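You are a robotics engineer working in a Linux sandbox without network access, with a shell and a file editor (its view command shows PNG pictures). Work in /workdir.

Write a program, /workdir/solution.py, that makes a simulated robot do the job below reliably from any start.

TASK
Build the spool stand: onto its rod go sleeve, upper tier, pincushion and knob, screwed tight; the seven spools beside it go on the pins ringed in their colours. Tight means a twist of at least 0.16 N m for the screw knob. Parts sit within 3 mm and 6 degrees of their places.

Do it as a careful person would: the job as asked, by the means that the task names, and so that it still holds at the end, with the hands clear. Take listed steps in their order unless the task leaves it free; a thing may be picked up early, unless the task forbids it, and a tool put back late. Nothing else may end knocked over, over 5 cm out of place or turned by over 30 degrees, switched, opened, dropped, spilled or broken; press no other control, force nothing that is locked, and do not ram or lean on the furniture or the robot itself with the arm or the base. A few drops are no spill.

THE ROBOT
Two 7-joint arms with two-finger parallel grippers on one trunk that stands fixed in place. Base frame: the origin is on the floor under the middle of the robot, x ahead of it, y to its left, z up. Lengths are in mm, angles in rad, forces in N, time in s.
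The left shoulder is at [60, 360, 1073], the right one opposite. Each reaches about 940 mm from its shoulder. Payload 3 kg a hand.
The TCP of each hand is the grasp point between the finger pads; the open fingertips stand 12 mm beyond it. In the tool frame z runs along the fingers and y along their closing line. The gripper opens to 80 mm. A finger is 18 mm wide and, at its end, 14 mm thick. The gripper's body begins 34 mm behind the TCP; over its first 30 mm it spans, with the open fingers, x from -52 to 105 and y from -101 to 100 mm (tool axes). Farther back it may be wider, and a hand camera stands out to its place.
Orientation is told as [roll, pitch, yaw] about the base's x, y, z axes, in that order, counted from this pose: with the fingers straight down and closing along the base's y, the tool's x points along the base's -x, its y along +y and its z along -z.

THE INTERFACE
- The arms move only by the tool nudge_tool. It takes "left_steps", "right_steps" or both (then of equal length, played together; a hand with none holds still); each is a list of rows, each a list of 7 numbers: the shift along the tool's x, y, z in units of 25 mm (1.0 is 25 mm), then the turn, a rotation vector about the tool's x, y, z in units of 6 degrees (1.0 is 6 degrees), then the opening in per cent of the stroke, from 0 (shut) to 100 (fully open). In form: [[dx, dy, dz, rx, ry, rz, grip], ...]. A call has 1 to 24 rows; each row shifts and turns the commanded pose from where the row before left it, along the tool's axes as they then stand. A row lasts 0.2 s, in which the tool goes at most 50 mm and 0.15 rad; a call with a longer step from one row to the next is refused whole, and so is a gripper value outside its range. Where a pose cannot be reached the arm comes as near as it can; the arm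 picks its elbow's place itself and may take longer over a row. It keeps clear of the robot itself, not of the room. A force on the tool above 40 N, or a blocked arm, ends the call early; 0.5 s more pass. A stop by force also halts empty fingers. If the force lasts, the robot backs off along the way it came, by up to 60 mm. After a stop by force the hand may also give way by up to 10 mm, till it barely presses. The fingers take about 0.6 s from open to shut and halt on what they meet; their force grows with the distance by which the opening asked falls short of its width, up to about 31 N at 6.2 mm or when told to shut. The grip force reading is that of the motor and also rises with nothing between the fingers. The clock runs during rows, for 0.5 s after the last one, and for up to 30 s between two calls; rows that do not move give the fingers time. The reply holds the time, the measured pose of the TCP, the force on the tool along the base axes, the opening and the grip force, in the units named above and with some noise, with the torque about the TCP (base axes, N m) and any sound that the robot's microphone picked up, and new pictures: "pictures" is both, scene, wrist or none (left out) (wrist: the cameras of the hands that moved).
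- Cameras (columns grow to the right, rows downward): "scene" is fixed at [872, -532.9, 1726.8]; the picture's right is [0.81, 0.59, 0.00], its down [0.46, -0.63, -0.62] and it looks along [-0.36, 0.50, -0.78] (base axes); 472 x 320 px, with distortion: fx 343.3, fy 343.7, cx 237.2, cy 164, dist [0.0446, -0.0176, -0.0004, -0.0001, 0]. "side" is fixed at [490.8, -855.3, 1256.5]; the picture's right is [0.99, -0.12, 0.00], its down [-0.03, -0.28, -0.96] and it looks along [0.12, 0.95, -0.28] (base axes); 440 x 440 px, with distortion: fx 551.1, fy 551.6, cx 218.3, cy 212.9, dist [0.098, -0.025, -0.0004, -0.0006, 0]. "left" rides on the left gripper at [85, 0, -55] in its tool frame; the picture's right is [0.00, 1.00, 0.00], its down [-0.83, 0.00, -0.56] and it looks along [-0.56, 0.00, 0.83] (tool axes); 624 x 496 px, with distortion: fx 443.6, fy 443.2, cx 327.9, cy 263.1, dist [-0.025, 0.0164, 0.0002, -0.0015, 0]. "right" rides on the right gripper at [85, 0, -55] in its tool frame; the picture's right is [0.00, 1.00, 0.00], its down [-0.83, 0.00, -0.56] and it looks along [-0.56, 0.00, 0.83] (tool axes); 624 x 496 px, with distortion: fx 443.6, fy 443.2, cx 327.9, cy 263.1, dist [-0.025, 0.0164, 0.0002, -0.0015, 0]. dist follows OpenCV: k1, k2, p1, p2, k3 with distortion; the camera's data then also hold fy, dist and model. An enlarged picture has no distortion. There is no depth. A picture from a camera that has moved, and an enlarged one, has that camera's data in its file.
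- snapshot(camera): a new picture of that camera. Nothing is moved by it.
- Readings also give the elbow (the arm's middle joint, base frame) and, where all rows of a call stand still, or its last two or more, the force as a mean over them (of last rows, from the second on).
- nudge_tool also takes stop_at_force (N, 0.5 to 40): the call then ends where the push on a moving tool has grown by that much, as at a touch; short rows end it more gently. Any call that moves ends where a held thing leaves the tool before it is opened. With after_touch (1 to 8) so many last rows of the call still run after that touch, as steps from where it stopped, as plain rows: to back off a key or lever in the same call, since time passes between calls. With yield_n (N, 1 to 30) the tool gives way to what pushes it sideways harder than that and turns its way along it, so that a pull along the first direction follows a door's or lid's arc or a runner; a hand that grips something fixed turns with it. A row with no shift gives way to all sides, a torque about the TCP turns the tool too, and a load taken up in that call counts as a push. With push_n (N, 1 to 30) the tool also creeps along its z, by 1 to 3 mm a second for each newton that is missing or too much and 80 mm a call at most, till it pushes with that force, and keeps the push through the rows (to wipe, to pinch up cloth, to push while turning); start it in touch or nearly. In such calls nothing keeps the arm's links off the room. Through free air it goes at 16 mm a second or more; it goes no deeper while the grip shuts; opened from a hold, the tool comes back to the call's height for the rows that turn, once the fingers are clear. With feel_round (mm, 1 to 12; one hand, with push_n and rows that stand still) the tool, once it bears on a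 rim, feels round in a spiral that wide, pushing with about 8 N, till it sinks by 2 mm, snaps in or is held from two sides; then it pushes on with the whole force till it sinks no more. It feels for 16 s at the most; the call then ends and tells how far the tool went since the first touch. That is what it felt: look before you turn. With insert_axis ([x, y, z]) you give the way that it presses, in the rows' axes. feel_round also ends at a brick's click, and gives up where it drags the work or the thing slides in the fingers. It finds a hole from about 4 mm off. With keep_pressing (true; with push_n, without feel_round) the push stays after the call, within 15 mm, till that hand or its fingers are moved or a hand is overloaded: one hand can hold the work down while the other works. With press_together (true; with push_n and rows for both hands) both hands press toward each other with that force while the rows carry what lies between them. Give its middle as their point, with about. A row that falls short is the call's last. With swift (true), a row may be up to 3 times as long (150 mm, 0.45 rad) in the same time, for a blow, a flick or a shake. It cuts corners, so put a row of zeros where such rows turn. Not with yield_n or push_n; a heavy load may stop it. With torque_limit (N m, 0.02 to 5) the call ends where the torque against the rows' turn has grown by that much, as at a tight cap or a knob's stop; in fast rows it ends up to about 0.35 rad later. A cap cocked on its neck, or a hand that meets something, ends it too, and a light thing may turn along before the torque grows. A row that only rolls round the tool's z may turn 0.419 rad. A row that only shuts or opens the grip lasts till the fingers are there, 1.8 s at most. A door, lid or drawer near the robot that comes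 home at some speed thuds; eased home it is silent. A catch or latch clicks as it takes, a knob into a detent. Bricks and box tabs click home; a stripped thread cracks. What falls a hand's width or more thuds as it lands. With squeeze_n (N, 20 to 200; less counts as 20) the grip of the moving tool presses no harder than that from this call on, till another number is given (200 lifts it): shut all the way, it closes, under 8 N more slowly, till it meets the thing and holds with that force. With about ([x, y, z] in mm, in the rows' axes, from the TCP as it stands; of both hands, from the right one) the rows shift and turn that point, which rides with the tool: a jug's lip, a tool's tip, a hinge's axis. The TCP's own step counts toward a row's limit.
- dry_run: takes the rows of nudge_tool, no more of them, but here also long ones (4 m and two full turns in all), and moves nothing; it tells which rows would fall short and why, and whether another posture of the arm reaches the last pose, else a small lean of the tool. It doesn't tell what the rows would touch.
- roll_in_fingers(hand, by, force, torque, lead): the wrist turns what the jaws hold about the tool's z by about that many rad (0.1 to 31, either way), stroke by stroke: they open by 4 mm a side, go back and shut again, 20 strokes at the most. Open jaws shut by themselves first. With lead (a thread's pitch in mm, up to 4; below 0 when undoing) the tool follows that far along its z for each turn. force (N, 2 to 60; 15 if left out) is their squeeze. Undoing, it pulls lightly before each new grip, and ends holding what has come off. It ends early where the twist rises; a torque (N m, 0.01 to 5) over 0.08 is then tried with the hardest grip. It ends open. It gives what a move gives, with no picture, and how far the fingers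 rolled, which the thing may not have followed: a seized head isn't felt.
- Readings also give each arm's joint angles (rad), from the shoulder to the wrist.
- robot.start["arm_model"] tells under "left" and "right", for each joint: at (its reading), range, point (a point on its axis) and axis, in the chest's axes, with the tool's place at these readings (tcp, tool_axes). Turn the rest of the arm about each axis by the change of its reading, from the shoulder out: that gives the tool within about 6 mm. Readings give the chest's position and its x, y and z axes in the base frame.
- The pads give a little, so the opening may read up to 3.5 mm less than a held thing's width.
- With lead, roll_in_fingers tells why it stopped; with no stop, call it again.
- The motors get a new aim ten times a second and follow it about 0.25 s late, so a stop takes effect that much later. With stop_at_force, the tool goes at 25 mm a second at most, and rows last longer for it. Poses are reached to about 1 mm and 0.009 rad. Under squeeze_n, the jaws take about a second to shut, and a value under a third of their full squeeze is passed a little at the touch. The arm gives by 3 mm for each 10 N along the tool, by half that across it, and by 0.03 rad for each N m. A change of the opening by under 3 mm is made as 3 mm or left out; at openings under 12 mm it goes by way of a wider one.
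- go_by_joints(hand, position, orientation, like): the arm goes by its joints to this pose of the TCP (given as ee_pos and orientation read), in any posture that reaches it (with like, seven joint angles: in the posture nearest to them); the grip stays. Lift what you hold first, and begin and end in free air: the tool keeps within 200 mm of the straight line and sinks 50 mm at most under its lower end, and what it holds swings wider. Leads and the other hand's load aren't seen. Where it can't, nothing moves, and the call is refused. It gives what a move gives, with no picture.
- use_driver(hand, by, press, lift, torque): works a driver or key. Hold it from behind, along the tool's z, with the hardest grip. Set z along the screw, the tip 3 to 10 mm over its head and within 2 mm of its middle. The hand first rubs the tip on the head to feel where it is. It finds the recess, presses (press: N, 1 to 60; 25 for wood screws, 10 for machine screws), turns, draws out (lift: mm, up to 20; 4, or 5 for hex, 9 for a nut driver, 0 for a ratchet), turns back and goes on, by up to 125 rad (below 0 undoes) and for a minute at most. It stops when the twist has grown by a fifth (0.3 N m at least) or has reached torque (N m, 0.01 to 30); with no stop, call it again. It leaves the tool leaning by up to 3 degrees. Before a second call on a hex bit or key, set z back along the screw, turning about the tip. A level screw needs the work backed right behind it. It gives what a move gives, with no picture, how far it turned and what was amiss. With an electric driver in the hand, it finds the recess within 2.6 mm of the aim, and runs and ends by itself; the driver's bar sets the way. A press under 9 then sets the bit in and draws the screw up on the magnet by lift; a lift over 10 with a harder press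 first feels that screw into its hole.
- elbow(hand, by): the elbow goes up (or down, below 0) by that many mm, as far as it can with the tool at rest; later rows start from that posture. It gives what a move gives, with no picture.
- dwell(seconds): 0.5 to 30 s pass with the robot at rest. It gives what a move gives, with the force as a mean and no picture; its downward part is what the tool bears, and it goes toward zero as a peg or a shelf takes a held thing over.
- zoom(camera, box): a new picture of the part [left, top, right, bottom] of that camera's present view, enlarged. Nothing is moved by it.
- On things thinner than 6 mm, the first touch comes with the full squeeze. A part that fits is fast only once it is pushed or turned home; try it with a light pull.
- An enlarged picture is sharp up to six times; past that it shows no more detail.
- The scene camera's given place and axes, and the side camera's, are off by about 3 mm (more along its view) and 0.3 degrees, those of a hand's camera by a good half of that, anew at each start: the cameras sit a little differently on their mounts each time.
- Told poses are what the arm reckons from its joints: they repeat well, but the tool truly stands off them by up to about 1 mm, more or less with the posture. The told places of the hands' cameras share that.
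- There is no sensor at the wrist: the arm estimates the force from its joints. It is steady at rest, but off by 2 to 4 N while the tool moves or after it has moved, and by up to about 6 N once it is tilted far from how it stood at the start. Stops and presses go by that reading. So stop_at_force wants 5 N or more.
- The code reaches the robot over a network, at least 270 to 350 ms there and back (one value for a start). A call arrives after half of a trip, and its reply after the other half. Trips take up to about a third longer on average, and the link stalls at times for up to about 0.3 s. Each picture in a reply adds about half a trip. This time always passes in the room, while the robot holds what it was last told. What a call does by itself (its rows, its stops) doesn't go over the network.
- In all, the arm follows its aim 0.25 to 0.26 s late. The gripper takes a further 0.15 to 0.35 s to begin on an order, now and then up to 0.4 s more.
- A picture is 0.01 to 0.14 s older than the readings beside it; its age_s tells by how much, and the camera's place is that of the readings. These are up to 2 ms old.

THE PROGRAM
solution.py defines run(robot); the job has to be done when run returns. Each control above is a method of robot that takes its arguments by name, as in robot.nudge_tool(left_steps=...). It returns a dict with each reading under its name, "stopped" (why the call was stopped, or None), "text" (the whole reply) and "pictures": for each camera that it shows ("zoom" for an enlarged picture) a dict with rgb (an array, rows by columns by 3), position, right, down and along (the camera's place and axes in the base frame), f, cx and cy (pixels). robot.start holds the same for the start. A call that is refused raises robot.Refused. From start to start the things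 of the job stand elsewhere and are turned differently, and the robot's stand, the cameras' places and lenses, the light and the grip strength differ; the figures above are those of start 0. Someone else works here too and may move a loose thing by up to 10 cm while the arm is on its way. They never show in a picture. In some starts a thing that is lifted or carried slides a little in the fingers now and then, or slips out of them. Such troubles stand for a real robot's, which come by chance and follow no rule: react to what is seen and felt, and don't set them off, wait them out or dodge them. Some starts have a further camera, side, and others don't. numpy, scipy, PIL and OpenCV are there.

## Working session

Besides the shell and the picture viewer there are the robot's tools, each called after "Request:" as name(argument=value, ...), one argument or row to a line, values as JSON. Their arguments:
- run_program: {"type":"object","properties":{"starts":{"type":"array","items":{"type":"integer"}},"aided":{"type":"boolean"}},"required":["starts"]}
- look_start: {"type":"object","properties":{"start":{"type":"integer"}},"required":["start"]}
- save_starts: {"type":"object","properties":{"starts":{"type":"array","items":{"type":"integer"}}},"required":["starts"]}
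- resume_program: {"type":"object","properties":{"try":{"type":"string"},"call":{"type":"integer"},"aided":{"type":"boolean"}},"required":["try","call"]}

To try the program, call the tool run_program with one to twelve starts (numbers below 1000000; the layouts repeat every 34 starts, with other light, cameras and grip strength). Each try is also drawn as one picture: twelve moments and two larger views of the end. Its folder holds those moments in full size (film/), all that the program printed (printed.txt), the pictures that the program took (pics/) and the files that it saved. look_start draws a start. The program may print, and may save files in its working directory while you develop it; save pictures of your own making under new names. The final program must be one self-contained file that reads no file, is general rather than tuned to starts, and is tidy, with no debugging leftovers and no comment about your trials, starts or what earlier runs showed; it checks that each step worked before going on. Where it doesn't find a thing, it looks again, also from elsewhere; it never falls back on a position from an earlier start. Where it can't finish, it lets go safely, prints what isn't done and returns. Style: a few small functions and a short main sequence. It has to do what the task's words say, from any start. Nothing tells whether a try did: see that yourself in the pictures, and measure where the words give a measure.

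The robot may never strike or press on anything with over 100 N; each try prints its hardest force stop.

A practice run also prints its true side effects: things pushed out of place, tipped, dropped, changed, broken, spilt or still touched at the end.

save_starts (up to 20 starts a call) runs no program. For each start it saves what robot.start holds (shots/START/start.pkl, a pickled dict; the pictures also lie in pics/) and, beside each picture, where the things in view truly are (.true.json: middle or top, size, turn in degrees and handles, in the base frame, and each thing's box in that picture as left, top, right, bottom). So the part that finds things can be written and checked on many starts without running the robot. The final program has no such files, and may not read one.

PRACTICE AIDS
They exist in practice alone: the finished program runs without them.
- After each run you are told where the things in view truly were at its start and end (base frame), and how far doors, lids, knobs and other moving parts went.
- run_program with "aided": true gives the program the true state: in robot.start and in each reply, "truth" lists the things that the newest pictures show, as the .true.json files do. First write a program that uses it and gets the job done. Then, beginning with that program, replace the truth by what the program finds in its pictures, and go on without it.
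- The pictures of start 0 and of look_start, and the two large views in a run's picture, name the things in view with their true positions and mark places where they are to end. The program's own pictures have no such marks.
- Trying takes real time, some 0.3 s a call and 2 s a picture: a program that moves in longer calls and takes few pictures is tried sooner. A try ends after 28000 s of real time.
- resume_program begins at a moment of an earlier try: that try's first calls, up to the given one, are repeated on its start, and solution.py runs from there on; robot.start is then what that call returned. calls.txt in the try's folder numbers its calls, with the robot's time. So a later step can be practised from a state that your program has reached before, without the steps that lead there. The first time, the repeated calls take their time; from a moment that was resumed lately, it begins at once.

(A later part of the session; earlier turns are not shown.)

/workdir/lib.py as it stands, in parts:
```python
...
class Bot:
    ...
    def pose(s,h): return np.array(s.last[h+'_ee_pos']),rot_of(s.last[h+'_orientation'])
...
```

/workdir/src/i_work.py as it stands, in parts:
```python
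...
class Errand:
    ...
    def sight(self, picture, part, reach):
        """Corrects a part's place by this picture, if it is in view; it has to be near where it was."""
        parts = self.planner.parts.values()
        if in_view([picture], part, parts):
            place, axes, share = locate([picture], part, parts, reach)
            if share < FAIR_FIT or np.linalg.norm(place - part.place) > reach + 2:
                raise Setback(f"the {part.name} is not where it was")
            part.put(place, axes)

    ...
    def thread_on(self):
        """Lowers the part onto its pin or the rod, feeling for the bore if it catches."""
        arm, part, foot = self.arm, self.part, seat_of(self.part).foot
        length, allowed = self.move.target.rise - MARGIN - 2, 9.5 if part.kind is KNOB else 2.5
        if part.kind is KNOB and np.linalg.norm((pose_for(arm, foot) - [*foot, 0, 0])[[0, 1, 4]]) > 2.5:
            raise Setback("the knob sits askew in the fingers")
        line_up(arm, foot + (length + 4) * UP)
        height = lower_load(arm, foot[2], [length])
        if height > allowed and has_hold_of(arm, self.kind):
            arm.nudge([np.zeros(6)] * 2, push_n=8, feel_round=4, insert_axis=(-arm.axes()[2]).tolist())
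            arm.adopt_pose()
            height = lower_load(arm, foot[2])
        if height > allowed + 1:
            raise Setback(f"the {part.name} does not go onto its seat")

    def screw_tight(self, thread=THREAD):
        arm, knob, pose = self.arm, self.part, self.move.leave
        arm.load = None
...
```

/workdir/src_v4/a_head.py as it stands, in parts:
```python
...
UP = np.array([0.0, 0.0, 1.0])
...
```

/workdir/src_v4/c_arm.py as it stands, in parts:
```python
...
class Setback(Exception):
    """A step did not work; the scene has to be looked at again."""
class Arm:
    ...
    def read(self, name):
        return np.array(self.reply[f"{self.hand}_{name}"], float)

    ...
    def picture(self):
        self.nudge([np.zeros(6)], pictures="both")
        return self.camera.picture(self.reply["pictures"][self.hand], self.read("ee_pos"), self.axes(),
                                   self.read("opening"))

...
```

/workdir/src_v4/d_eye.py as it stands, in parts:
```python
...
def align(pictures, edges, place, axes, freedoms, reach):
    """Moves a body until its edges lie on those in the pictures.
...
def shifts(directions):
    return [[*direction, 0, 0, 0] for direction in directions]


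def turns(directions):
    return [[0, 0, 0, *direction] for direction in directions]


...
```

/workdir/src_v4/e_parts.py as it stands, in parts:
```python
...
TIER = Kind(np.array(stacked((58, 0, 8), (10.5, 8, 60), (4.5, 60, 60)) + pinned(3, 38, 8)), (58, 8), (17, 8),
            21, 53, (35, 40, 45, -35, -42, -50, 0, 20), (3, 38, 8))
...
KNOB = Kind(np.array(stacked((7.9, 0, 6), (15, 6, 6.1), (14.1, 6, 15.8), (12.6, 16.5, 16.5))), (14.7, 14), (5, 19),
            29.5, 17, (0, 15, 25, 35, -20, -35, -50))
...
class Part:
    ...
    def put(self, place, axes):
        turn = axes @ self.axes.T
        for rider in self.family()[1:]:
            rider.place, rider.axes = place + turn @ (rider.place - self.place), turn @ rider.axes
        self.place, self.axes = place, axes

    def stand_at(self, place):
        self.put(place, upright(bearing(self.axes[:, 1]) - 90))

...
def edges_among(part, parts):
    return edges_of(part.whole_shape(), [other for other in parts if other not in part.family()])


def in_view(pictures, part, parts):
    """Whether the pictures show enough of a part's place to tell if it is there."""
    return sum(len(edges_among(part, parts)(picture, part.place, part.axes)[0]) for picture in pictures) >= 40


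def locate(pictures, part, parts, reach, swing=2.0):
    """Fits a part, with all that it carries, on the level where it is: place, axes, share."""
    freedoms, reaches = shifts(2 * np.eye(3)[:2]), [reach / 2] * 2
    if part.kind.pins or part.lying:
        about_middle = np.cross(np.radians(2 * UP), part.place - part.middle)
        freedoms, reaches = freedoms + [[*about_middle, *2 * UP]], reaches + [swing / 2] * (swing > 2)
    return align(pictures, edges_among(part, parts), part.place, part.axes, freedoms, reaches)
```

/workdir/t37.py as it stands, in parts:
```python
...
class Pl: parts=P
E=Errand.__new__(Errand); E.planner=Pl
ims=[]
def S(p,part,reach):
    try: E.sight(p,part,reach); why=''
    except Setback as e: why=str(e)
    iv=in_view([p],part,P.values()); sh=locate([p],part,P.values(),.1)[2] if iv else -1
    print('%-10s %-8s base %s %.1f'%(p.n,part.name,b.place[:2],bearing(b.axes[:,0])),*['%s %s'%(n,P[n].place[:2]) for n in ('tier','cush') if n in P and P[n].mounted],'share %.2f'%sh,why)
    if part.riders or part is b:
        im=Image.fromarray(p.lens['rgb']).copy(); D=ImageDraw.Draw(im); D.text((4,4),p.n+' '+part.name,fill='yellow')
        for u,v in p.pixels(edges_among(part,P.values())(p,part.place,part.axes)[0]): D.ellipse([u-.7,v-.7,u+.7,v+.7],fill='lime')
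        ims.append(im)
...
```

```bash
cd /workdir; export OMP_NUM_THREADS=1; rm -rf src_v5; cp -r src src_v5; cat ed.py; python - <<'E'
def sub(name,a,b):
    f='src/'+name+'.py'; s=open(f).read(); assert s.count(a)==1,(name,a,s.count(a)); open(f,'w').write(s.replace(a,b))
sub('e_parts','''    def stand_at(self, place):
''','''    def correct(self, place, axes):
        """Takes over a fitted pose. A mounted part keeps to its seat; the tier's shift is the whole stand's."""
        if self.mounted and self.kind is TIER:
            self.host.put(self.host.place + place - self.place, self.host.axes)
        if not self.mounted or self.kind is TIER:
            self.put(place, axes)

    def stand_at(self, place):
''')
s=open('src/e_parts.py').read()
s+='''

def level_camera(picture, part, parts, reach):
    """Corrects the camera's height, which a flat view turns into depth, if the part then fits clearly better."""
    freedoms = shifts(2 * np.eye(3)) + turns([2 * UP] * bool(part.kind.pins))
    place, _, share = align([picture], edges_among(part, parts), part.place, part.axes, freedoms,
                            [reach / 2, reach / 2, 2.5])
    if share > locate([picture], part, parts, reach)[2] + 0.17:
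        picture.position = picture.position - (place[2] - part.place[2]) * UP
'''
open('src/e_parts.py','w').write(s)
sub('i_work','''        if in_view([picture], part, parts):
            place, axes, share''','''        if in_view([picture], part, parts):
            if not part.lying and not (part is self.part and part.mounted):
                level_camera(picture, part, parts, reach)
            place, axes, share''')
sub('i_work','''is not where it was")
            part.put(place, axes)''','''is not where it was")
            part.correct(place, axes)''')
sub('i_work','''does not go onto its seat")
''','''does not go onto its seat")
        if part.kind is KNOB and height < 6.8:    # its thread would hold it higher
            raise Setback("the knob has sunk beside the rod")
''')
E
diff -r src_v5 src; sed -i 's/^E=Errand.__new__(Errand); E.planner=Pl/E=Errand.__new__(Errand); E.planner=Pl; E.part=None/' t37.py; sed -i 's/^    try: E.sight(p,part,reach)/    E.part=part if part.mounted and not part.riders and reach==4 else None\n    try: E.sight(p,part,reach)/' t37.py; python t37.py 2>/dev/null
```

```text
def sub(f,a,b,n=1):
    f='src/'+f+'.py' if '.' not in f else f
    s=open(f).read(); assert s.count(a)>=1,(f,a); open(f,'w').write(s.replace(a,b) if n==0 else s.replace(a,b,n))
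def cut(f,a,b,new):
    f='src/'+f+'.py' if '.' not in f else f
    s=open(f).read(); i=s.index(a); j=s.index(b,i) if b else len(s); open(f,'w').write(s[:i]+new+s[j:])
diff -r src_v5/e_parts.py src/e_parts.py
103a104,110
>     def correct(self, place, axes):
>         """Takes over a fitted pose. A mounted part keeps to its seat; the tier's shift is the whole stand's."""
>         if self.mounted and self.kind is TIER:
>             self.host.put(self.host.place + place - self.place, self.host.axes)
>         if not self.mounted or self.kind is TIER:
>             self.put(place, axes)
> 
199a207,215
> 
> 
> def level_camera(picture, part, parts, reach):
>     """Corrects the camera's height, which a flat view turns into depth, if the part then fits clearly better."""
>     freedoms = shifts(2 * np.eye(3)) + turns([2 * UP] * bool(part.kind.pins))
>     place, _, share = align([picture], edges_among(part, parts), part.place, part.axes, freedoms,
>                             [reach / 2, reach / 2, 2.5])
>     if share > locate([picture], part, parts, reach)[2] + 0.17:
>         picture.position = picture.position - (place[2] - part.place[2]) * UP
diff -r src_v5/i_work.py src/i_work.py
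153a154,155
>             if not part.lying and not (part is self.part and part.mounted):
>                 level_camera(picture, part, parts, reach)
157c159
<             part.put(place, axes)
---
>             part.correct(place, axes)
231a234,235
>         if part.kind is KNOB and height < 6.8:    # its thread would hold it higher
>             raise Setback("the knob has sunk beside the rod")
left 12 [ 84.   -1.6 -56.4]
right 12 [ 86.5  -0.4 -54.4]
246_left   base     base [753.3  76.4] 151.8 share 0.63 
260_left   base     base [752.6  75.6] 151.4 tier [752.6  75.6] share 0.56 
260_left   tier     base [752.6  75.6] 151.4 tier [752.6  75.6] share 0.54 
302_right  tier     base [750.3  76.9] 151.4 tier [750.3  76.9] share 0.54 
311_right  tier     base [750.2  78.1] 151.4 tier [750.2  78.1] share 0.67 
311_right  g        base [750.2  78.1] 151.4 tier [750.2  78.1] share 0.68 
survey [752.  77. 910.] [752.  77. 988.]
376_left   tier     base [753.2  77.4] 151.2 tier [753.2  77.4] share 0.56 
384_left   tier     base [753.1  77.1] 151.2 tier [753.1  77.1] share 0.62 
384_left   o        base [753.1  77.1] 151.2 tier [753.1  77.1] share 0.79 
402_left   tier     base [753.   76.8] 151.2 tier [753.   76.8] share 0.64 
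411_left   tier     base [753.   76.7] 151.2 tier [753.   76.7] share 0.65 
411_left   p        base [753.   76.7] 151.2 tier [753.   76.7] share 0.69 
427_right  base     base [751.1  77.2] 151.2 tier [751.1  77.2] share 0.66 
438_right  base     base [751.   77.3] 151.3 tier [751.   77.3] cush [751.   77.3] share 0.57 
438_right  cush     base [751.   77.3] 151.3 tier [751.   77.3] cush [751.   77.3] share 0.43 
476_left   base     base [754.2  77. ] 151.3 tier [754.2  77. ] cush [754.2  77. ] share 0.61 
survey [752.2  76.6 910. ] [752.2  76.6 988. ]
530_left   base     base [753.9  76.9] 151.3 tier [753.9  76.9] cush [753.9  76.9] share 0.62 
```

```bash
cd /workdir; cat src/*.py > solution.py; cp solution.py final_030.py; python -c "import ast;ast.parse(open('solution.py').read())"; python -m pyflakes solution.py 2>&1 | head; awk 'length>120' solution.py | wc -l; wc -l solution.py
```

```text
python3.13: No module named pyflakes
0
1924 solution.py
```

Request:
run_program(
  starts=[270,264,240,242,244,247,248,252,254,258,260,265],
  aided=false,
)

```text
start 270: the program ran to its end; ended at 1454 s after 540 calls; force stops 0; side effects: none; picture: runs/030_start270/film.png
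truly, at the start (base frame, mm): spool stand base middle [794.0, 80.0, 996.0], turned 107.0 degrees; brass sleeve middle [771.0, -88.0, 937.0], turned -18.0 degrees; upper tier middle [683.0, -111.0, 940.0], turned -95.0 degrees; pincushion middle [782.0, -246.0, 921.0], turned 150.0 degrees; red cotton spool middle [610.0, 264.0, 932.0], turned -67.0 degrees; blue cotton spool middle [624.0, 192.0, 932.0], turned 144.0 degrees; yellow cotton spool middle [750.0, 210.0, 932.0], turned 171.0 degrees; white cotton spool middle [870.0, 218.0, 932.0], turned -122.0 degrees; green cotton spool middle [679.0, 338.0, 932.0], turned 154.0 degrees; orange cotton spool middle [644.0, 64.0, 932.0], turned 35.0 degrees; purple cotton spool middle [696.0, 221.0, 932.0], turned 179.0 degrees; screw knob middle [716.0, -255.0, 919.0], turned -4.0 degrees; tester contact middle [910.0, -116.0, 943.0], slid to -0.0 (shut 0.0, open 22.0); thread reel middle [920.0, -230.0, 936.0], turned -90.0 degrees; vacuum pump knob middle [970.0, 180.0, 1103.0], slid to -0.0 (shut 0.0, open 42.0); bobbin winder crank middle [875.0, 430.0, 961.0], turned to 0.0 degrees (shut 0.0, open 360.0)
truly, at the end (base frame, mm): spool stand base middle [723.0, 92.0, 996.0], turned 98.0 degrees; brass sleeve middle [723.0, 92.0, 961.0], turned -19.0 degrees; upper tier middle [723.0, 93.0, 1018.0], turned -136.0 degrees; pincushion middle [723.0, 93.0, 1059.0], turned 150.0 degrees; red cotton spool middle [685.0, 121.0, 956.0], turned -81.0 degrees; blue cotton spool middle [695.0, 55.0, 956.0], turned 144.0 degrees; yellow cotton spool middle [760.0, 64.0, 956.0], turned -134.0 degrees; white cotton spool middle [751.0, 130.0, 956.0], turned -155.0 degrees; green cotton spool middle [750.0, 66.0, 1018.0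], turned 154.0 degrees; orange cotton spool middle [733.0, 129.0, 1018.0], turned 64.0 degrees; purple cotton spool middle [686.0, 84.0, 1018.0], turned -159.0 degrees; screw knob middle [723.0, 92.0, 1080.0], turned -13.0 degrees
truly, parts that move: tester contact slides from 0 (shut) to 22 (open) mm: -0 at the start, -0 to -0 on the way, -0 at the end; vacuum pump knob slides from 0 (shut) to 42 (open) mm: -0 at the start, -0 to -0 on the way, -0 at the end; bobbin winder crank turns from 0 (shut) to 360 (open) degrees: 0 at the start, 0 to 0 on the way, 0 at the end; vacuum treat jar lid turns from 0 (shut) to 100 (open) degrees: -0 at the start, -0 to -0 on the way, -0 at the end; vacuum release button slides from 0 (shut) to 3 (open) mm: -0 at the start, -0 to -0 on the way, -0 at the end; thread drawer slides from 0 (shut) to 361 (open) mm: 0 at the start, 0 to 0 on the way, 0 at the end; winder bobbin cup turns from 0 (shut) to 360 (open) degrees: 0 at the start, 0 to 0 on the way, 0 at the end
Setback: the base is not where it was
Setback: the knob sits askew in the fingers
The stand is built and its knob is tight.

start 264: the program ran to its end; ended at 1092 s after 406 calls; force stops 0; side effects: none; picture: runs/030_start264/film.png
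truly, at the start (base frame, mm): spool stand base middle [687.0, -8.0, 996.0], turned -8.0 degrees; brass sleeve middle [828.0, 30.0, 937.0], turned -97.0 degrees; upper tier middle [727.0, -169.0, 940.0], turned -92.0 degrees; pincushion middle [750.0, -298.0, 921.0], turned 110.0 degrees; red cotton spool middle [589.0, 131.0, 932.0], turned -46.0 degrees; blue cotton spool middle [744.0, 109.0, 932.0], turned -165.0 degrees; yellow cotton spool middle [592.0, 219.0, 932.0], turned 4.0 degrees; white cotton spool middle [780.0, 194.0, 932.0], turned -176.0 degrees; green cotton spool middle [580.0, 277.0, 932.0], turned 57.0 degrees; orange cotton spool middle [574.0, 17.0, 932.0], turned 70.0 degrees; purple cotton spool middle [708.0, 184.0, 932.0], turned 17.0 degrees; screw knob middle [624.0, -229.0, 919.0], turned 93.0 degrees; tester contact middle [860.0, -216.0, 943.0], slid to -0.0 (shut 0.0, open 22.0); thread reel middle [870.0, -330.0, 936.0], turned -90.0 degrees; press stud middle [865.0, -375.0, 918.0], turned -90.0 degrees; press stud middle [865.0, -405.0, 918.0], turned -90.0 degrees
truly, at the end (base frame, mm): spool stand base middle [686.0, -8.0, 996.0], turned -10.0 degrees; brass sleeve middle [686.0, -8.0, 961.0], turned -97.0 degrees; upper tier middle [686.0, -8.0, 1018.0], turned -152.0 degrees; pincushion middle [686.0, -8.0, 1059.0], turned 107.0 degrees; red cotton spool middle [725.0, 20.0, 956.0], turned -78.0 degrees; blue cotton spool middle [660.0, 30.0, 956.0], turned 155.0 degrees; yellow cotton spool middle [648.0, -34.0, 956.0], turned 23.0 degrees; white cotton spool middle [713.0, -46.0, 956.0], turned -125.0 degrees; green cotton spool middle [704.0, -41.0, 1018.0], turned 55.0 degrees; orange cotton spool middle [707.0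, 25.0, 1018.0], turned -35.0 degrees; purple cotton spool middle [648.0, -6.0, 1018.0], turned 14.0 degrees; screw knob middle [686.0, -8.0, 1080.0], turned 91.0 degrees
truly, parts that move: tester contact slides from 0 (shut) to 22 (open) mm: -0 at the start, -0 to -0 on the way, -0 at the end; bobbin winder crank turns from 0 (shut) to 360 (open) degrees: 0 at the start, 0 to 0 on the way, 0 at the end; winder bobbin cup turns from 0 (shut) to 360 (open) degrees: 0 at the start, 0 to 0 on the way, 0 at the end; vacuum pump knob slides from 0 (shut) to 42 (open) mm: -0 at the start, -0 to -0 on the way, -0 at the end; vacuum treat jar lid turns from 0 (shut) to 100 (open) degrees: -0 at the start, -0 to -0 on the way, -0 at the end; vacuum release button slides from 0 (shut) to 3 (open) mm: -0 at the start, -0 to -0 on the way, -0 at the end; stud press lever turns from 0 (shut) to 42 (open) degrees: -0 at the start, -0 to -0 on the way, -0 at the end; thread drawer slides from 0 (shut) to 361 (open) mm: 0 at the start, 0 to 0 on the way, 0 at the end
Setback: the fingers missed the yellow spool
The stand is built and its knob is tight.

start 240: the program ran to its end; ended at 967 s after 347 calls; force stops 0; side effects: none; picture: runs/030_start240/film.png
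truly, at the start (base frame, mm): spool stand base middle [642.0, -71.0, 996.0], turned 83.0 degrees; brass sleeve middle [868.0, -73.0, 937.0], turned 48.0 degrees; upper tier middle [610.0, -246.0, 940.0], turned -90.0 degrees; pincushion middle [690.0, -439.0, 921.0], turned -148.0 degrees; red cotton spool middle [633.0, 185.0, 932.0], turned -161.0 degrees; blue cotton spool middle [714.0, 49.0, 932.0], turned 58.0 degrees; yellow cotton spool middle [657.0, 314.0, 932.0], turned 65.0 degrees; white cotton spool middle [828.0, 5.0, 932.0], turned -88.0 degrees; green cotton spool middle [650.0, 253.0, 932.0], turned 155.0 degrees; orange cotton spool middle [694.0, 107.0, 932.0], turned -174.0 degrees; purple cotton spool middle [834.0, 134.0, 932.0], turned -142.0 degrees; screw knob middle [794.0, -235.0, 919.0], turned 40.0 degrees; tester contact middle [860.0, -266.0, 943.0], slid to -0.0 (shut 0.0, open 22.0)
truly, at the end (base frame, mm): spool stand base middle [642.0, -71.0, 996.0], turned 82.0 degrees; brass sleeve middle [643.0, -71.0, 961.0], turned 132.0 degrees; upper tier middle [642.0, -71.0, 1018.0], turned -38.0 degrees; pincushion middle [642.0, -71.0, 1059.0], turned -148.0 degrees; red cotton spool middle [614.0, -33.0, 956.0], turned -177.0 degrees; blue cotton spool middle [605.0, -99.0, 956.0], turned 125.0 degrees; yellow cotton spool middle [670.0, -108.0, 956.0], turned 110.0 degrees; white cotton spool middle [680.0, -42.0, 956.0], turned 158.0 degrees; green cotton spool middle [665.0, -42.0, 1018.0], turned -161.0 degrees; orange cotton spool middle [604.0, -67.0, 1018.0], turned -175.0 degrees; purple cotton spool middle [656.0, -107.0, 1018.0], turned 165.0 degrees; screw knob middle [642.0, -71.0, 1080.0], turned 41.0 degrees
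truly, parts that move: tester contact slides from 0 (shut) to 22 (open) mm: -0 at the start, -0 to -0 on the way, -0 at the end; bobbin winder crank turns from 0 (shut) to 360 (open) degrees: 0 at the start, 0 to 0 on the way, 0 at the end; winder bobbin cup turns from 0 (shut) to 360 (open) degrees: 0 at the start, 0 to 0 on the way, 0 at the end; vacuum pump knob slides from 0 (shut) to 42 (open) mm: -0 at the start, -0 to -0 on the way, -0 at the end; vacuum treat jar lid turns from 0 (shut) to 100 (open) degrees: -0 at the start, -0 to -0 on the way, -0 at the end; vacuum release button slides from 0 (shut) to 3 (open) mm: -0 at the start, -0 to -0 on the way, -0 at the end; thread drawer slides from 0 (shut) to 361 (open) mm: 0 at the start, 0 to 0 on the way, 0 at the end; stud press lever turns from 0 (shut) to 42 (open) degrees: -0 at the start, -0 to -0 on the way, -0 at the end
The stand is built and its knob is tight.

start 242: the program ran to its end; ended at 1391 s after 513 calls; force stops 0; side effects: none; picture: runs/030_start242/film.png
truly, at the start (base frame, mm): spool stand base middle [724.0, 31.0, 996.0], turned -121.0 degrees; brass sleeve middle [585.0, -164.0, 937.0], turned 2.0 degrees; upper tier middle [715.0, -135.0, 940.0], turned -90.0 degrees; pincushion middle [655.0, -268.0, 921.0], turned 87.0 degrees; red cotton spool middle [584.0, 209.0, 932.0], turned 38.0 degrees; blue cotton spool middle [674.0, 168.0, 932.0], turned -178.0 degrees; yellow cotton spool middle [639.0, 302.0, 932.0], turned 128.0 degrees; white cotton spool middle [787.0, 195.0, 932.0], turned -73.0 degrees; green cotton spool middle [739.0, 401.0, 932.0], turned -119.0 degrees; orange cotton spool middle [588.0, 37.0, 932.0], turned 46.0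 degrees; purple cotton spool middle [661.0, 234.0, 932.0], turned -21.0 degrees; screw knob middle [592.0, -314.0, 919.0], turned 82.0 degrees; tester contact middle [860.0, -166.0, 943.0], slid to -0.0 (shut 0.0, open 22.0); bobbin winder crank middle [825.0, 380.0, 961.0], turned to 0.0 degrees (shut 0.0, open 360.0); thread reel middle [870.0, -280.0, 936.0], turned -90.0 degrees; vacuum pump knob middle [920.0, 130.0, 1103.0], slid to -0.0 (shut 0.0, open 42.0)
truly, at the end (base frame, mm): spool stand base middle [725.0, 31.0, 996.0], turned -123.0 degrees; brass sleeve middle [725.0, 32.0, 961.0], turned -42.0 degrees; upper tier middle [725.0, 31.0, 1018.0], turned -145.0 degrees; pincushion middle [726.0, 31.0, 1059.0], turned 85.0 degrees; red cotton spool middle [735.0, -15.0, 956.0], turned 92.0 degrees; blue cotton spool middle [770.0, 42.0, 956.0], turned 179.0 degrees; yellow cotton spool middle [716.0, 77.0, 956.0], turned 98.0 degrees; white cotton spool middle [679.0, 20.0, 956.0], turned -74.0 degrees; green cotton spool middle [748.0, 0.0, 1018.0], turned -122.0 degrees; orange cotton spool middle [741.0, 65.0, 1018.0], turned -46.0 degrees; purple cotton spool middle [688.0, 27.0, 1018.0], turned -23.0 degrees; screw knob middle [725.0, 31.0, 1080.0], turned 79.0 degrees
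truly, parts that move: tester contact slides from 0 (shut) to 22 (open) mm: -0 at the start, -0 to -0 on the way, -0 at the end; bobbin winder crank turns from 0 (shut) to 360 (open) degrees: 0 at the start, 0 to 0 on the way, 0 at the end; vacuum pump knob slides from 0 (shut) to 42 (open) mm: -0 at the start, -0 to -0 on the way, -0 at the end; vacuum treat jar lid turns from 0 (shut) to 100 (open) degrees: -0 at the start, -0 to -0 on the way, -0 at the end; vacuum release button slides from 0 (shut) to 3 (open) mm: -0 at the start, -0 to -0 on the way, -0 at the end; stud press lever turns from 0 (shut) to 42 (open) degrees: -0 at the start, -0 to -0 on the way, -0 at the end; winder bobbin cup turns from 0 (shut) to 360 (open) degrees: 0 at the start, 0 to 0 on the way, 0 at the end; thread drawer slides from 0 (shut) to 361 (open) mm: 0 at the start, 0 to 0 on the way, 0 at the end
Setback: stopped in row 3 (right hand): the held thing left the tool; the commanded pose is now the measured one
Setback: the yellow spool is not where it was
Setback: stopped in row 7 (left hand): the held thing left the tool; the commanded pose is now the measured one
The stand is built and its knob is tight.

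start 244: the program ran to its end; ended at 1079 s after 396 calls; force stops 0; side effects: none; picture: runs/030_start244/film.png
truly, at the start (base frame, mm): spool stand base middle [725.0, -118.0, 996.0], turned 89.0 degrees; brass sleeve middle [595.0, -268.0, 937.0], turned 112.0 degrees; upper tier middle [693.0, -268.0, 940.0], turned 95.0 degrees; pincushion middle [547.0, -16.0, 921.0], turned 5.0 degrees; red cotton spool middle [665.0, 111.0, 932.0], turned 88.0 degrees; blue cotton spool middle [774.0, -15.0, 932.0], turned 166.0 degrees; yellow cotton spool middle [633.0, 58.0, 932.0], turned -164.0 degrees; white cotton spool middle [865.0, -101.0, 932.0], turned -16.0 degrees; green cotton spool middle [749.0, 133.0, 932.0], turned -171.0 degrees; orange cotton spool middle [591.0, -122.0, 932.0], turned 102.0 degrees; purple cotton spool middle [713.0, 15.0, 932.0], turned 129.0 degrees; screw knob middle [629.0, -423.0, 919.0], turned 158.0 degrees; bobbin winder crank middle [825.0, 280.0, 961.0], turned to 0.0 degrees (shut 0.0, open 360.0); vacuum pump knob middle [920.0, 30.0, 1103.0], slid to -0.0 (shut 0.0, open 42.0); vacuum treat jar lid middle [918.0, 30.0, 1035.0], turned to -0.0 degrees (shut 0.0, open 100.0); tester contact middle [860.0, -266.0, 943.0], slid to -0.0 (shut 0.0, open 22.0)
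truly, at the end (base frame, mm): spool stand base middle [725.0, -118.0, 996.0], turned 88.0 degrees; brass sleeve middle [725.0, -117.0, 961.0], turned 112.0 degrees; upper tier middle [725.0, -118.0, 1018.0], turned 79.0 degrees; pincushion middle [725.0, -117.0, 1059.0], turned 3.0 degrees; red cotton spool middle [693.0, -83.0, 956.0], turned 93.0 degrees; blue cotton spool middle [690.0, -150.0, 956.0], turned 128.0 degrees; yellow cotton spool middle [757.0, -152.0, 956.0], turned -91.0 degrees; white cotton spool middle [759.0, -86.0, 956.0], turned -114.0 degrees; green cotton spool middle [688.0, -111.0, 1018.0], turned 177.0 degrees; orange cotton spool middle [737.0, -153.0, 1018.0], turned 47.0 degrees; purple cotton spool middle [749.0, -89.0, 1018.0], turned 122.0 degrees; screw knob middle [725.0, -118.0, 1080.0], turned 158.0 degrees
truly, parts that move: bobbin winder crank turns from 0 (shut) to 360 (open) degrees: 0 at the start, 0 to 0 on the way, 0 at the end; vacuum pump knob slides from 0 (shut) to 42 (open) mm: -0 at the start, -0 to -0 on the way, -0 at the end; vacuum treat jar lid turns from 0 (shut) to 100 (open) degrees: -0 at the start, -0 to -0 on the way, -0 at the end; tester contact slides from 0 (shut) to 22 (open) mm: -0 at the start, -0 to -0 on the way, -0 at the end; winder bobbin cup turns from 0 (shut) to 360 (open) degrees: 0 at the start, 0 to 0 on the way, 0 at the end; vacuum release button slides from 0 (shut) to 3 (open) mm: -0 at the start, -0 to -0 on the way, -0 at the end; thread drawer slides from 0 (shut) to 361 (open) mm: 0 at the start, 0 to 0 on the way, 0 at the end
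Setback: stopped in row 7 (right hand): the held thing left the tool; the commanded pose is now the measured one
The stand is built and its knob is tight.

start 247: the program ran to its end; ended at 1012 s after 366 calls; force stops 0; side effects: none; picture: runs/030_start247/film.png
truly, at the start (base frame, mm): spool stand base middle [803.0, -115.0, 996.0], turned -160.0 degrees; brass sleeve middle [633.0, -423.0, 937.0], turned -48.0 degrees; upper tier middle [791.0, -308.0, 940.0], turned 91.0 degrees; pincushion middle [639.0, -232.0, 921.0], turned 91.0 degrees; red cotton spool middle [642.0, -8.0, 932.0], turned 89.0 degrees; blue cotton spool middle [711.0, 6.0, 932.0], turned -179.0 degrees; yellow cotton spool middle [639.0, 175.0, 932.0], turned 163.0 degrees; white cotton spool middle [830.0, 61.0, 932.0], turned 177.0 degrees; green cotton spool middle [677.0, 106.0, 932.0], turned -132.0 degrees; orange cotton spool middle [632.0, -68.0, 932.0], turned 2.0 degrees; purple cotton spool middle [740.0, 86.0, 932.0], turned 169.0 degrees; screw knob middle [669.0, -348.0, 919.0], turned 44.0 degrees; bobbin winder crank middle [875.0, 230.0, 961.0], turned to 0.0 degrees (shut 0.0, open 360.0); vacuum pump knob middle [970.0, -20.0, 1103.0], slid to -0.0 (shut 0.0, open 42.0); winder bobbin cup middle [945.0, 195.0, 958.0], turned to 0.0 degrees (shut 0.0, open 360.0); tester contact middle [910.0, -316.0, 943.0], slid to -0.0 (shut 0.0, open 22.0)
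truly, at the end (base frame, mm): spool stand base middle [769.0, -128.0, 996.0], turned -171.0 degrees; brass sleeve middle [769.0, -127.0, 961.0], turned -49.0 degrees; upper tier middle [769.0, -128.0, 1018.0], turned 83.0 degrees; pincushion middle [769.0, -128.0, 1059.0], turned 91.0 degrees; red cotton spool middle [742.0, -165.0, 956.0], turned 59.0 degrees; blue cotton spool middle [807.0, -155.0, 956.0], turned -83.0 degrees; yellow cotton spool middle [798.0, -90.0, 956.0], turned 88.0 degrees; white cotton spool middle [732.0, -100.0, 956.0], turned 176.0 degrees; green cotton spool middle [732.0, -124.0, 1018.0], turned -132.0 degrees; orange cotton spool middle [784.0, -163.0, 1018.0], turned -28.0 degrees; purple cotton spool middle [792.0, -97.0, 1018.0], turned -153.0 degrees; screw knob middle [769.0, -128.0, 1080.0], turned 44.0 degrees
truly, parts that move: bobbin winder crank turns from 0 (shut) to 360 (open) degrees: 0 at the start, 0 to 0 on the way, 0 at the end; vacuum pump knob slides from 0 (shut) to 42 (open) mm: -0 at the start, -0 to -0 on the way, -0 at the end; winder bobbin cup turns from 0 (shut) to 360 (open) degrees: 0 at the start, 0 to 0 on the way, 0 at the end; tester contact slides from 0 (shut) to 22 (open) mm: -0 at the start, -0 to -0 on the way, -0 at the end; vacuum treat jar lid turns from 0 (shut) to 100 (open) degrees: -0 at the start, -0 to -0 on the way, -0 at the end; vacuum release button slides from 0 (shut) to 3 (open) mm: -0 at the start, -0 to -0 on the way, -0 at the end; thread drawer slides from 0 (shut) to 361 (open) mm: 0 at the start, 0 to 0 on the way, 0 at the end
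The stand is built and its knob is tight.

start 248: the program ran to its end; ended at 1323 s after 490 calls; force stops 0; side effects: none; picture: runs/030_start248/film.png
truly, at the start (base frame, mm): spool stand base middle [707.0, 38.0, 996.0], turned -85.0 degrees; brass sleeve middle [603.0, 37.0, 937.0], turned 180.0 degrees; upper tier middle [649.0, -139.0, 940.0], turned -109.0 degrees; pincushion middle [667.0, -266.0, 921.0], turned 69.0 degrees; red cotton spool middle [652.0, 262.0, 932.0], turned -90.0 degrees; blue cotton spool middle [823.0, 135.0, 932.0], turned 49.0 degrees; yellow cotton spool middle [579.0, 291.0, 932.0], turned 83.0 degrees; white cotton spool middle [922.0, 233.0, 932.0], turned 117.0 degrees; green cotton spool middle [682.0, 352.0, 932.0], turned -64.0 degrees; orange cotton spool middle [638.0, 150.0, 932.0], turned -136.0 degrees; purple cotton spool middle [796.0, 258.0, 932.0], turned -167.0 degrees; screw knob middle [562.0, 90.0, 919.0], turned 84.0 degrees; tester contact middle [860.0, -166.0, 943.0], slid to -0.0 (shut 0.0, open 22.0); thread reel middle [870.0, -280.0, 936.0], turned -90.0 degrees; cell tester middle [880.0, -130.0, 926.0], turned -90.0 degrees; press stud middle [865.0, -325.0, 918.0], turned -90.0 degrees
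truly, at the end (base frame, mm): spool stand base middle [706.0, 37.0, 996.0], turned -90.0 degrees; brass sleeve middle [705.0, 37.0, 961.0], turned -177.0 degrees; upper tier middle [706.0, 38.0, 1018.0], turned -144.0 degrees; pincushion middle [705.0, 38.0, 1059.0], turned 81.0 degrees; red cotton spool middle [738.0, 4.0, 956.0], turned -48.0 degrees; blue cotton spool middle [739.0, 71.0, 956.0], turned -14.0 degrees; yellow cotton spool middle [672.0, 71.0, 956.0], turned 49.0 degrees; white cotton spool middle [672.0, 4.0, 956.0], turned 150.0 degrees; green cotton spool middle [727.0, 7.0, 1018.0], turned -69.0 degrees; orange cotton spool middle [721.0, 72.0, 1018.0], turned -66.0 degrees; purple cotton spool middle [668.0, 34.0, 1018.0], turned 173.0 degrees; screw knob middle [706.0, 37.0, 1080.0], turned 82.0 degrees
truly, parts that move: tester contact slides from 0 (shut) to 22 (open) mm: -0 at the start, -0 to -0 on the way, -0 at the end; bobbin winder crank turns from 0 (shut) to 360 (open) degrees: 0 at the start, 0 to 0 on the way, 0 at the end; vacuum pump knob slides from 0 (shut) to 42 (open) mm: -0 at the start, -0 to -0 on the way, -0 at the end; vacuum treat jar lid turns from 0 (shut) to 100 (open) degrees: -0 at the start, -0 to -0 on the way, -0 at the end; vacuum release button slides from 0 (shut) to 3 (open) mm: -0 at the start, -0 to -0 on the way, -0 at the end; stud press lever turns from 0 (shut) to 42 (open) degrees: -0 at the start, -0 to -0 on the way, -0 at the end; thread drawer slides from 0 (shut) to 361 (open) mm: 0 at the start, 0 to 0 on the way, 0 at the end; winder bobbin cup turns from 0 (shut) to 360 (open) degrees: 0 at the start, 0 to 0 on the way, 0 at the end
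Setback: something is in the way of the white spool
Setback: something is in the way of the white spool
Setback: stopped in row 4 (right hand): the held thing left the tool; the commanded pose is now the measured one
The stand is built and its knob is tight.

start 252: the program ran to its end; ended at 1752 s after 666 calls; force stops 0; side effects: none; picture: runs/030_start252/film.png
truly, at the start (base frame, mm): spool stand base middle [779.0, -12.0, 996.0], turned -1.0 degrees; brass sleeve middle [659.0, -292.0, 937.0], turned 167.0 degrees; upper tier middle [776.0, -258.0, 940.0], turned 101.0 degrees; pincushion middle [663.0, -161.0, 921.0], turned -2.0 degrees; red cotton spool middle [636.0, 183.0, 932.0], turned -80.0 degrees; blue cotton spool middle [659.0, 4.0, 932.0], turned -170.0 degrees; yellow cotton spool middle [641.0, 318.0, 932.0], turned 164.0 degrees; white cotton spool middle [789.0, 113.0, 932.0], turned -126.0 degrees; green cotton spool middle [700.0, 202.0, 932.0], turned -28.0 degrees; orange cotton spool middle [716.0, 108.0, 932.0], turned 158.0 degrees; purple cotton spool middle [826.0, 219.0, 932.0], turned 101.0 degrees; screw knob middle [765.0, -126.0, 919.0], turned -69.0 degrees; bobbin winder crank middle [875.0, 330.0, 961.0], turned to 0.0 degrees (shut 0.0, open 360.0)
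truly, at the end (base frame, mm): spool stand base middle [741.0, -31.0, 996.0], turned -1.0 degrees; brass sleeve middle [741.0, -31.0, 961.0], turned 168.0 degrees; upper tier middle [740.0, -31.0, 1018.0], turned 96.0 degrees; pincushion middle [740.0, -31.0, 1059.0], turned -2.0 degrees; red cotton spool middle [774.0, 1.0, 956.0], turned -95.0 degrees; blue cotton spool middle [709.0, 2.0, 956.0], turned -178.0 degrees; yellow cotton spool middle [707.0, -64.0, 956.0], turned 164.0 degrees; white cotton spool middle [774.0, -65.0, 956.0], turned -37.0 degrees; green cotton spool middle [703.0, -35.0, 1018.0], turned -29.0 degrees; orange cotton spool middle [762.0, -62.0, 1018.0], turned -75.0 degrees; purple cotton spool middle [756.0, 3.0, 1018.0], turned 17.0 degrees; screw knob middle [683.0, -219.0, 919.0], turned -169.0 degrees
truly, parts that move: bobbin winder crank turns from 0 (shut) to 360 (open) degrees: 0 at the start, 0 to 0 on the way, 0 at the end; vacuum pump knob slides from 0 (shut) to 42 (open) mm: -0 at the start, -0 to -0 on the way, -0 at the end; winder bobbin cup turns from 0 (shut) to 360 (open) degrees: 0 at the start, 0 to 0 on the way, 0 at the end; vacuum treat jar lid turns from 0 (shut) to 100 (open) degrees: -0 at the start, -0 to -0 on the way, -0 at the end; vacuum release button slides from 0 (shut) to 3 (open) mm: -0 at the start, -0 to -0 on the way, -0 at the end; tester contact slides from 0 (shut) to 22 (open) mm: -0 at the start, -0 to -0 on the way, -0 at the end; thread drawer slides from 0 (shut) to 361 (open) mm: -0 at the start, -0 to -0 on the way, -0 at the end
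Setback: the knob sits askew in the fingers
Setback: the knob sits askew in the fingers
Setback: the knob sits askew in the fingers
Setback: there is no way to mount the knob
Setback: there is no way to mount the knob
Setback: there is no way to mount the knob
Setback: there is no way to mount the knob
Setback: there is no way to mount the knob
Not done: the knob is not mounted; the knob is not known to be tight

start 254: the program ran to its end; ended at 1020 s after 384 calls; force stops 0; side effects: none; picture: runs/030_start254/film.png
truly, at the start (base frame, mm): spool stand base middle [750.0, -34.0, 996.0], turned -87.0 degrees; brass sleeve middle [725.0, -375.0, 937.0], turned 16.0 degrees; upper tier middle [771.0, -208.0, 940.0], turned -106.0 degrees; pincushion middle [629.0, -158.0, 921.0], turned -140.0 degrees; red cotton spool middle [703.0, 189.0, 932.0], turned 162.0 degrees; blue cotton spool middle [766.0, 134.0, 932.0], turned -174.0 degrees; yellow cotton spool middle [767.0, 187.0, 932.0], turned 77.0 degrees; white cotton spool middle [834.0, 241.0, 932.0], turned -34.0 degrees; green cotton spool middle [816.0, 355.0, 932.0], turned -133.0 degrees; orange cotton spool middle [633.0, 66.0, 932.0], turned -156.0 degrees; purple cotton spool middle [726.0, 260.0, 932.0], turned -24.0 degrees; screw knob middle [895.0, -67.0, 919.0], turned 168.0 degrees; bobbin winder crank middle [875.0, 330.0, 961.0], turned to 0.0 degrees (shut 0.0, open 360.0); winder bobbin cup middle [945.0, 295.0, 958.0], turned to 0.0 degrees (shut 0.0, open 360.0); tester contact middle [910.0, -216.0, 943.0], slid to -0.0 (shut 0.0, open 22.0)
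truly, at the end (base frame, mm): spool stand base middle [712.0, -14.0, 996.0], turned -86.0 degrees; brass sleeve middle [711.0, -15.0, 961.0], turned 16.0 degrees; upper tier middle [712.0, -15.0, 1018.0], turned -151.0 degrees; pincushion middle [712.0, -15.0, 1059.0], turned -140.0 degrees; red cotton spool middle [747.0, -46.0, 956.0], turned -138.0 degrees; blue cotton spool middle [743.0, 21.0, 956.0], turned -174.0 degrees; yellow cotton spool middle [677.0, 16.0, 956.0], turned 77.0 degrees; white cotton spool middle [681.0, -50.0, 956.0], turned -36.0 degrees; green cotton spool middle [730.0, -48.0, 1018.0], turned -147.0 degrees; orange cotton spool middle [731.0, 18.0, 1018.0], turned -178.0 degrees; purple cotton spool middle [674.0, -15.0, 1018.0], turned -25.0 degrees; screw knob middle [712.0, -14.0, 1080.0], turned 115.0 degrees
truly, parts that move: bobbin winder crank turns from 0 (shut) to 360 (open) degrees: 0 at the start, 0 to 0 on the way, 0 at the end; winder bobbin cup turns from 0 (shut) to 360 (open) degrees: 0 at the start, 0 to 0 on the way, 0 at the end; tester contact slides from 0 (shut) to 22 (open) mm: -0 at the start, -0 to -0 on the way, -0 at the end; vacuum pump knob slides from 0 (shut) to 42 (open) mm: -0 at the start, -0 to -0 on the way, -0 at the end; vacuum treat jar lid turns from 0 (shut) to 100 (open) degrees: -0 at the start, -0 to -0 on the way, -0 at the end; vacuum release button slides from 0 (shut) to 3 (open) mm: -0 at the start, -0 to -0 on the way, -0 at the end; thread drawer slides from 0 (shut) to 361 (open) mm: 0 at the start, 0 to 0 on the way, 0 at the end
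The stand is built and its knob is tight.

start 258: the program ran to its end; ended at 1079 s after 405 calls; force stops 0; side effects: none; picture: runs/030_start258/film.png
truly, at the start (base frame, mm): spool stand base middle [725.0, -122.0, 996.0], turned -2.0 degrees; brass sleeve middle [864.0, -186.0, 937.0], turned 5.0 degrees; upper tier middle [746.0, -272.0, 940.0], turned -84.0 degrees; pincushion middle [627.0, -295.0, 921.0], turned -92.0 degrees; red cotton spool middle [637.0, 82.0, 932.0], turned 168.0 degrees; blue cotton spool middle [852.0, -129.0, 932.0], turned 20.0 degrees; yellow cotton spool middle [800.0, 244.0, 932.0], turned 135.0 degrees; white cotton spool middle [801.0, 88.0, 932.0], turned 86.0 degrees; green cotton spool middle [908.0, 95.0, 932.0], turned 130.0 degrees; orange cotton spool middle [654.0, 12.0, 932.0], turned 158.0 degrees; purple cotton spool middle [742.0, 32.0, 932.0], turned 94.0 degrees; screw knob middle [731.0, -395.0, 919.0], turned 75.0 degrees; bobbin winder crank middle [875.0, 230.0, 961.0], turned to 0.0 degrees (shut 0.0, open 360.0)
truly, at the end (base frame, mm): spool stand base middle [725.0, -122.0, 996.0], turned -2.0 degrees; brass sleeve middle [726.0, -122.0, 961.0], turned 20.0 degrees; upper tier middle [725.0, -122.0, 1018.0], turned -159.0 degrees; pincushion middle [725.0, -122.0, 1059.0], turned -92.0 degrees; red cotton spool middle [760.0, -90.0, 956.0], turned 162.0 degrees; blue cotton spool middle [693.0, -87.0, 956.0], turned 14.0 degrees; yellow cotton spool middle [691.0, -154.0, 956.0], turned 134.0 degrees; white cotton spool middle [757.0, -157.0, 956.0], turned 177.0 degrees; green cotton spool middle [739.0, -157.0, 1018.0], turned 76.0 degrees; orange cotton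 spool middle [749.0, -93.0, 1018.0], turned -135.0 degrees; purple cotton spool middle [688.0, -117.0, 1018.0], turned 124.0 degrees; screw knob middle [725.0, -122.0, 1080.0], turned 75.0 degrees
truly, parts that move: bobbin winder crank turns from 0 (shut) to 360 (open) degrees: 0 at the start, 0 to 0 on the way, 0 at the end; vacuum pump knob slides from 0 (shut) to 42 (open) mm: -0 at the start, -0 to -0 on the way, -0 at the end; winder bobbin cup turns from 0 (shut) to 360 (open) degrees: 0 at the start, 0 to 0 on the way, 0 at the end; vacuum treat jar lid turns from 0 (shut) to 100 (open) degrees: -0 at the start, -0 to -0 on the way, -0 at the end; vacuum release button slides from 0 (shut) to 3 (open) mm: -0 at the start, -0 to -0 on the way, -0 at the end; tester contact slides from 0 (shut) to 22 (open) mm: -0 at the start, -0 to -0 on the way, -0 at the end; thread drawer slides from 0 (shut) to 361 (open) mm: 0 at the start, 0 to 0 on the way, 0 at the end
The stand is built and its knob is tight.

start 260: the program ran to its end; ended at 1153 s after 423 calls; force stops 0; side effects: none; picture: runs/030_start260/film.png
truly, at the start (base frame, mm): spool stand base middle [780.0, -133.0, 996.0], turned -171.0 degrees; brass sleeve middle [676.0, -331.0, 937.0], turned -91.0 degrees; upper tier middle [765.0, -285.0, 940.0], turned -90.0 degrees; pincushion middle [639.0, -161.0, 921.0], turned -3.0 degrees; red cotton spool middle [645.0, 56.0, 932.0], turned 88.0 degrees; blue cotton spool middle [642.0, -86.0, 932.0], turned 171.0 degrees; yellow cotton spool middle [619.0, 188.0, 932.0], turned -108.0 degrees; white cotton spool middle [740.0, 10.0, 932.0], turned 19.0 degrees; green cotton spool middle [878.0, 113.0, 932.0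], turned -85.0 degrees; orange cotton spool middle [680.0, -15.0, 932.0], turned 179.0 degrees; purple cotton spool middle [769.0, 94.0, 932.0], turned 173.0 degrees; screw knob middle [770.0, -433.0, 919.0], turned -2.0 degrees; bobbin winder crank middle [875.0, 230.0, 961.0], turned to 0.0 degrees (shut 0.0, open 360.0); winder bobbin cup middle [945.0, 195.0, 958.0], turned to 0.0 degrees (shut 0.0, open 360.0)
truly, at the end (base frame, mm): spool stand base middle [780.0, -134.0, 996.0], turned -172.0 degrees; brass sleeve middle [780.0, -134.0, 961.0], turned -99.0 degrees; upper tier middle [780.0, -134.0, 1018.0], turned -158.0 degrees; pincushion middle [779.0, -134.0, 1059.0], turned -3.0 degrees; red cotton spool middle [752.0, -172.0, 956.0], turned 95.0 degrees; blue cotton spool middle [817.0, -162.0, 956.0], turned -92.0 degrees; yellow cotton spool middle [808.0, -97.0, 956.0], turned -116.0 degrees; white cotton spool middle [742.0, -106.0, 956.0], turned 27.0 degrees; green cotton spool middle [794.0, -170.0, 1018.0], turned -114.0 degrees; orange cotton spool middle [804.0, -105.0, 1018.0], turned -127.0 degrees; purple cotton spool middle [742.0, -129.0, 1018.0], turned 175.0 degrees; screw knob middle [780.0, -134.0, 1080.0], turned -18.0 degrees
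truly, parts that move: bobbin winder crank turns from 0 (shut) to 360 (open) degrees: 0 at the start, 0 to 0 on the way, 0 at the end; winder bobbin cup turns from 0 (shut) to 360 (open) degrees: 0 at the start, 0 to 0 on the way, 0 at the end; vacuum pump knob slides from 0 (shut) to 42 (open) mm: -0 at the start, -0 to -0 on the way, -0 at the end; vacuum treat jar lid turns from 0 (shut) to 100 (open) degrees: -0 at the start, -0 to -0 on the way, -0 at the end; vacuum release button slides from 0 (shut) to 3 (open) mm: -0 at the start, -0 to -0 on the way, -0 at the end; tester contact slides from 0 (shut) to 22 (open) mm: -0 at the start, -0 to -0 on the way, -0 at the end; thread drawer slides from 0 (shut) to 361 (open) mm: 0 at the start, 0 to 0 on the way, 0 at the end; button drawer slides from 0 (shut) to 361 (open) mm: 0 at the start, 0 to 0 on the way, 0 at the end
Setback: the white spool is not where it was
The stand is built and its knob is tight.

start 265: the program ran to its end; ended at 1266 s after 468 calls; force stops 0; side effects: none; picture: runs/030_start265/film.png
truly, at the start (base frame, mm): spool stand base middle [753.0, -126.0, 996.0], turned -104.0 degrees; brass sleeve middle [618.0, -204.0, 937.0], turned 123.0 degrees; upper tier middle [712.0, -292.0, 940.0], turned -97.0 degrees; pincushion middle [713.0, -435.0, 921.0], turned 10.0 degrees; red cotton spool middle [607.0, 136.0, 932.0], turned 81.0 degrees; blue cotton spool middle [871.0, -130.0, 932.0], turned 5.0 degrees; yellow cotton spool middle [669.0, 140.0, 932.0], turned 149.0 degrees; white cotton spool middle [817.0, 24.0, 932.0], turned 51.0 degrees; green cotton spool middle [818.0, 154.0, 932.0], turned -52.0 degrees; orange cotton spool middle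 [632.0, 58.0, 932.0], turned 168.0 degrees; purple cotton spool middle [710.0, 36.0, 932.0], turned 119.0 degrees; screw knob middle [621.0, -104.0, 919.0], turned 11.0 degrees; bobbin winder crank middle [875.0, 230.0, 961.0], turned to 0.0 degrees (shut 0.0, open 360.0); vacuum pump knob middle [970.0, -20.0, 1103.0], slid to -0.0 (shut 0.0, open 42.0); winder bobbin cup middle [945.0, 195.0, 958.0], turned to 0.0 degrees (shut 0.0, open 360.0); vacuum treat jar lid middle [968.0, -20.0, 1035.0], turned to -0.0 degrees (shut 0.0, open 100.0)
truly, at the end (base frame, mm): spool stand base middle [756.0, -123.0, 996.0], turned -107.0 degrees; brass sleeve middle [756.0, -123.0, 961.0], turned 118.0 degrees; upper tier middle [756.0, -123.0, 1018.0], turned -160.0 degrees; pincushion middle [756.0, -123.0, 1059.0], turned 6.0 degrees; red cotton spool middle [777.0, -165.0, 956.0], turned 152.0 degrees; blue cotton spool middle [797.0, -101.0, 956.0], turned -36.0 degrees; yellow cotton spool middle [734.0, -82.0, 956.0], turned 137.0 degrees; white cotton spool middle [713.0, -145.0, 956.0], turned 48.0 degrees; green cotton spool middle [769.0, -159.0, 1018.0], turned 50.0 degrees; orange cotton spool middle [780.0, -94.0, 1018.0], turned -167.0 degrees; purple cotton spool middle [718.0, -117.0, 1018.0], turned 115.0 degrees; screw knob middle [756.0, -123.0, 1080.0], turned -6.0 degrees
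truly, parts that move: bobbin winder crank turns from 0 (shut) to 360 (open) degrees: 0 at the start, 0 to 0 on the way, 0 at the end; vacuum pump knob slides from 0 (shut) to 42 (open) mm: -0 at the start, -0 to -0 on the way, -0 at the end; winder bobbin cup turns from 0 (shut) to 360 (open) degrees: 0 at the start, 0 to 0 on the way, 0 at the end; vacuum treat jar lid turns from 0 (shut) to 100 (open) degrees: -0 at the start, -0 to -0 on the way, -0 at the end; vacuum release button slides from 0 (shut) to 3 (open) mm: -0 at the start, -0 to -0 on the way, -0 at the end; tester contact slides from 0 (shut) to 22 (open) mm: -0 at the start, -0 to -0 on the way, -0 at the end; thread drawer slides from 0 (shut) to 361 (open) mm: 0 at the start, 0 to 0 on the way, 0 at the end
Setback: something is in the way of the blue spool
Setback: stopped in row 7 (right hand): the held thing left the tool; the commanded pose is now the measured one
The stand is built and its knob is tight.
```

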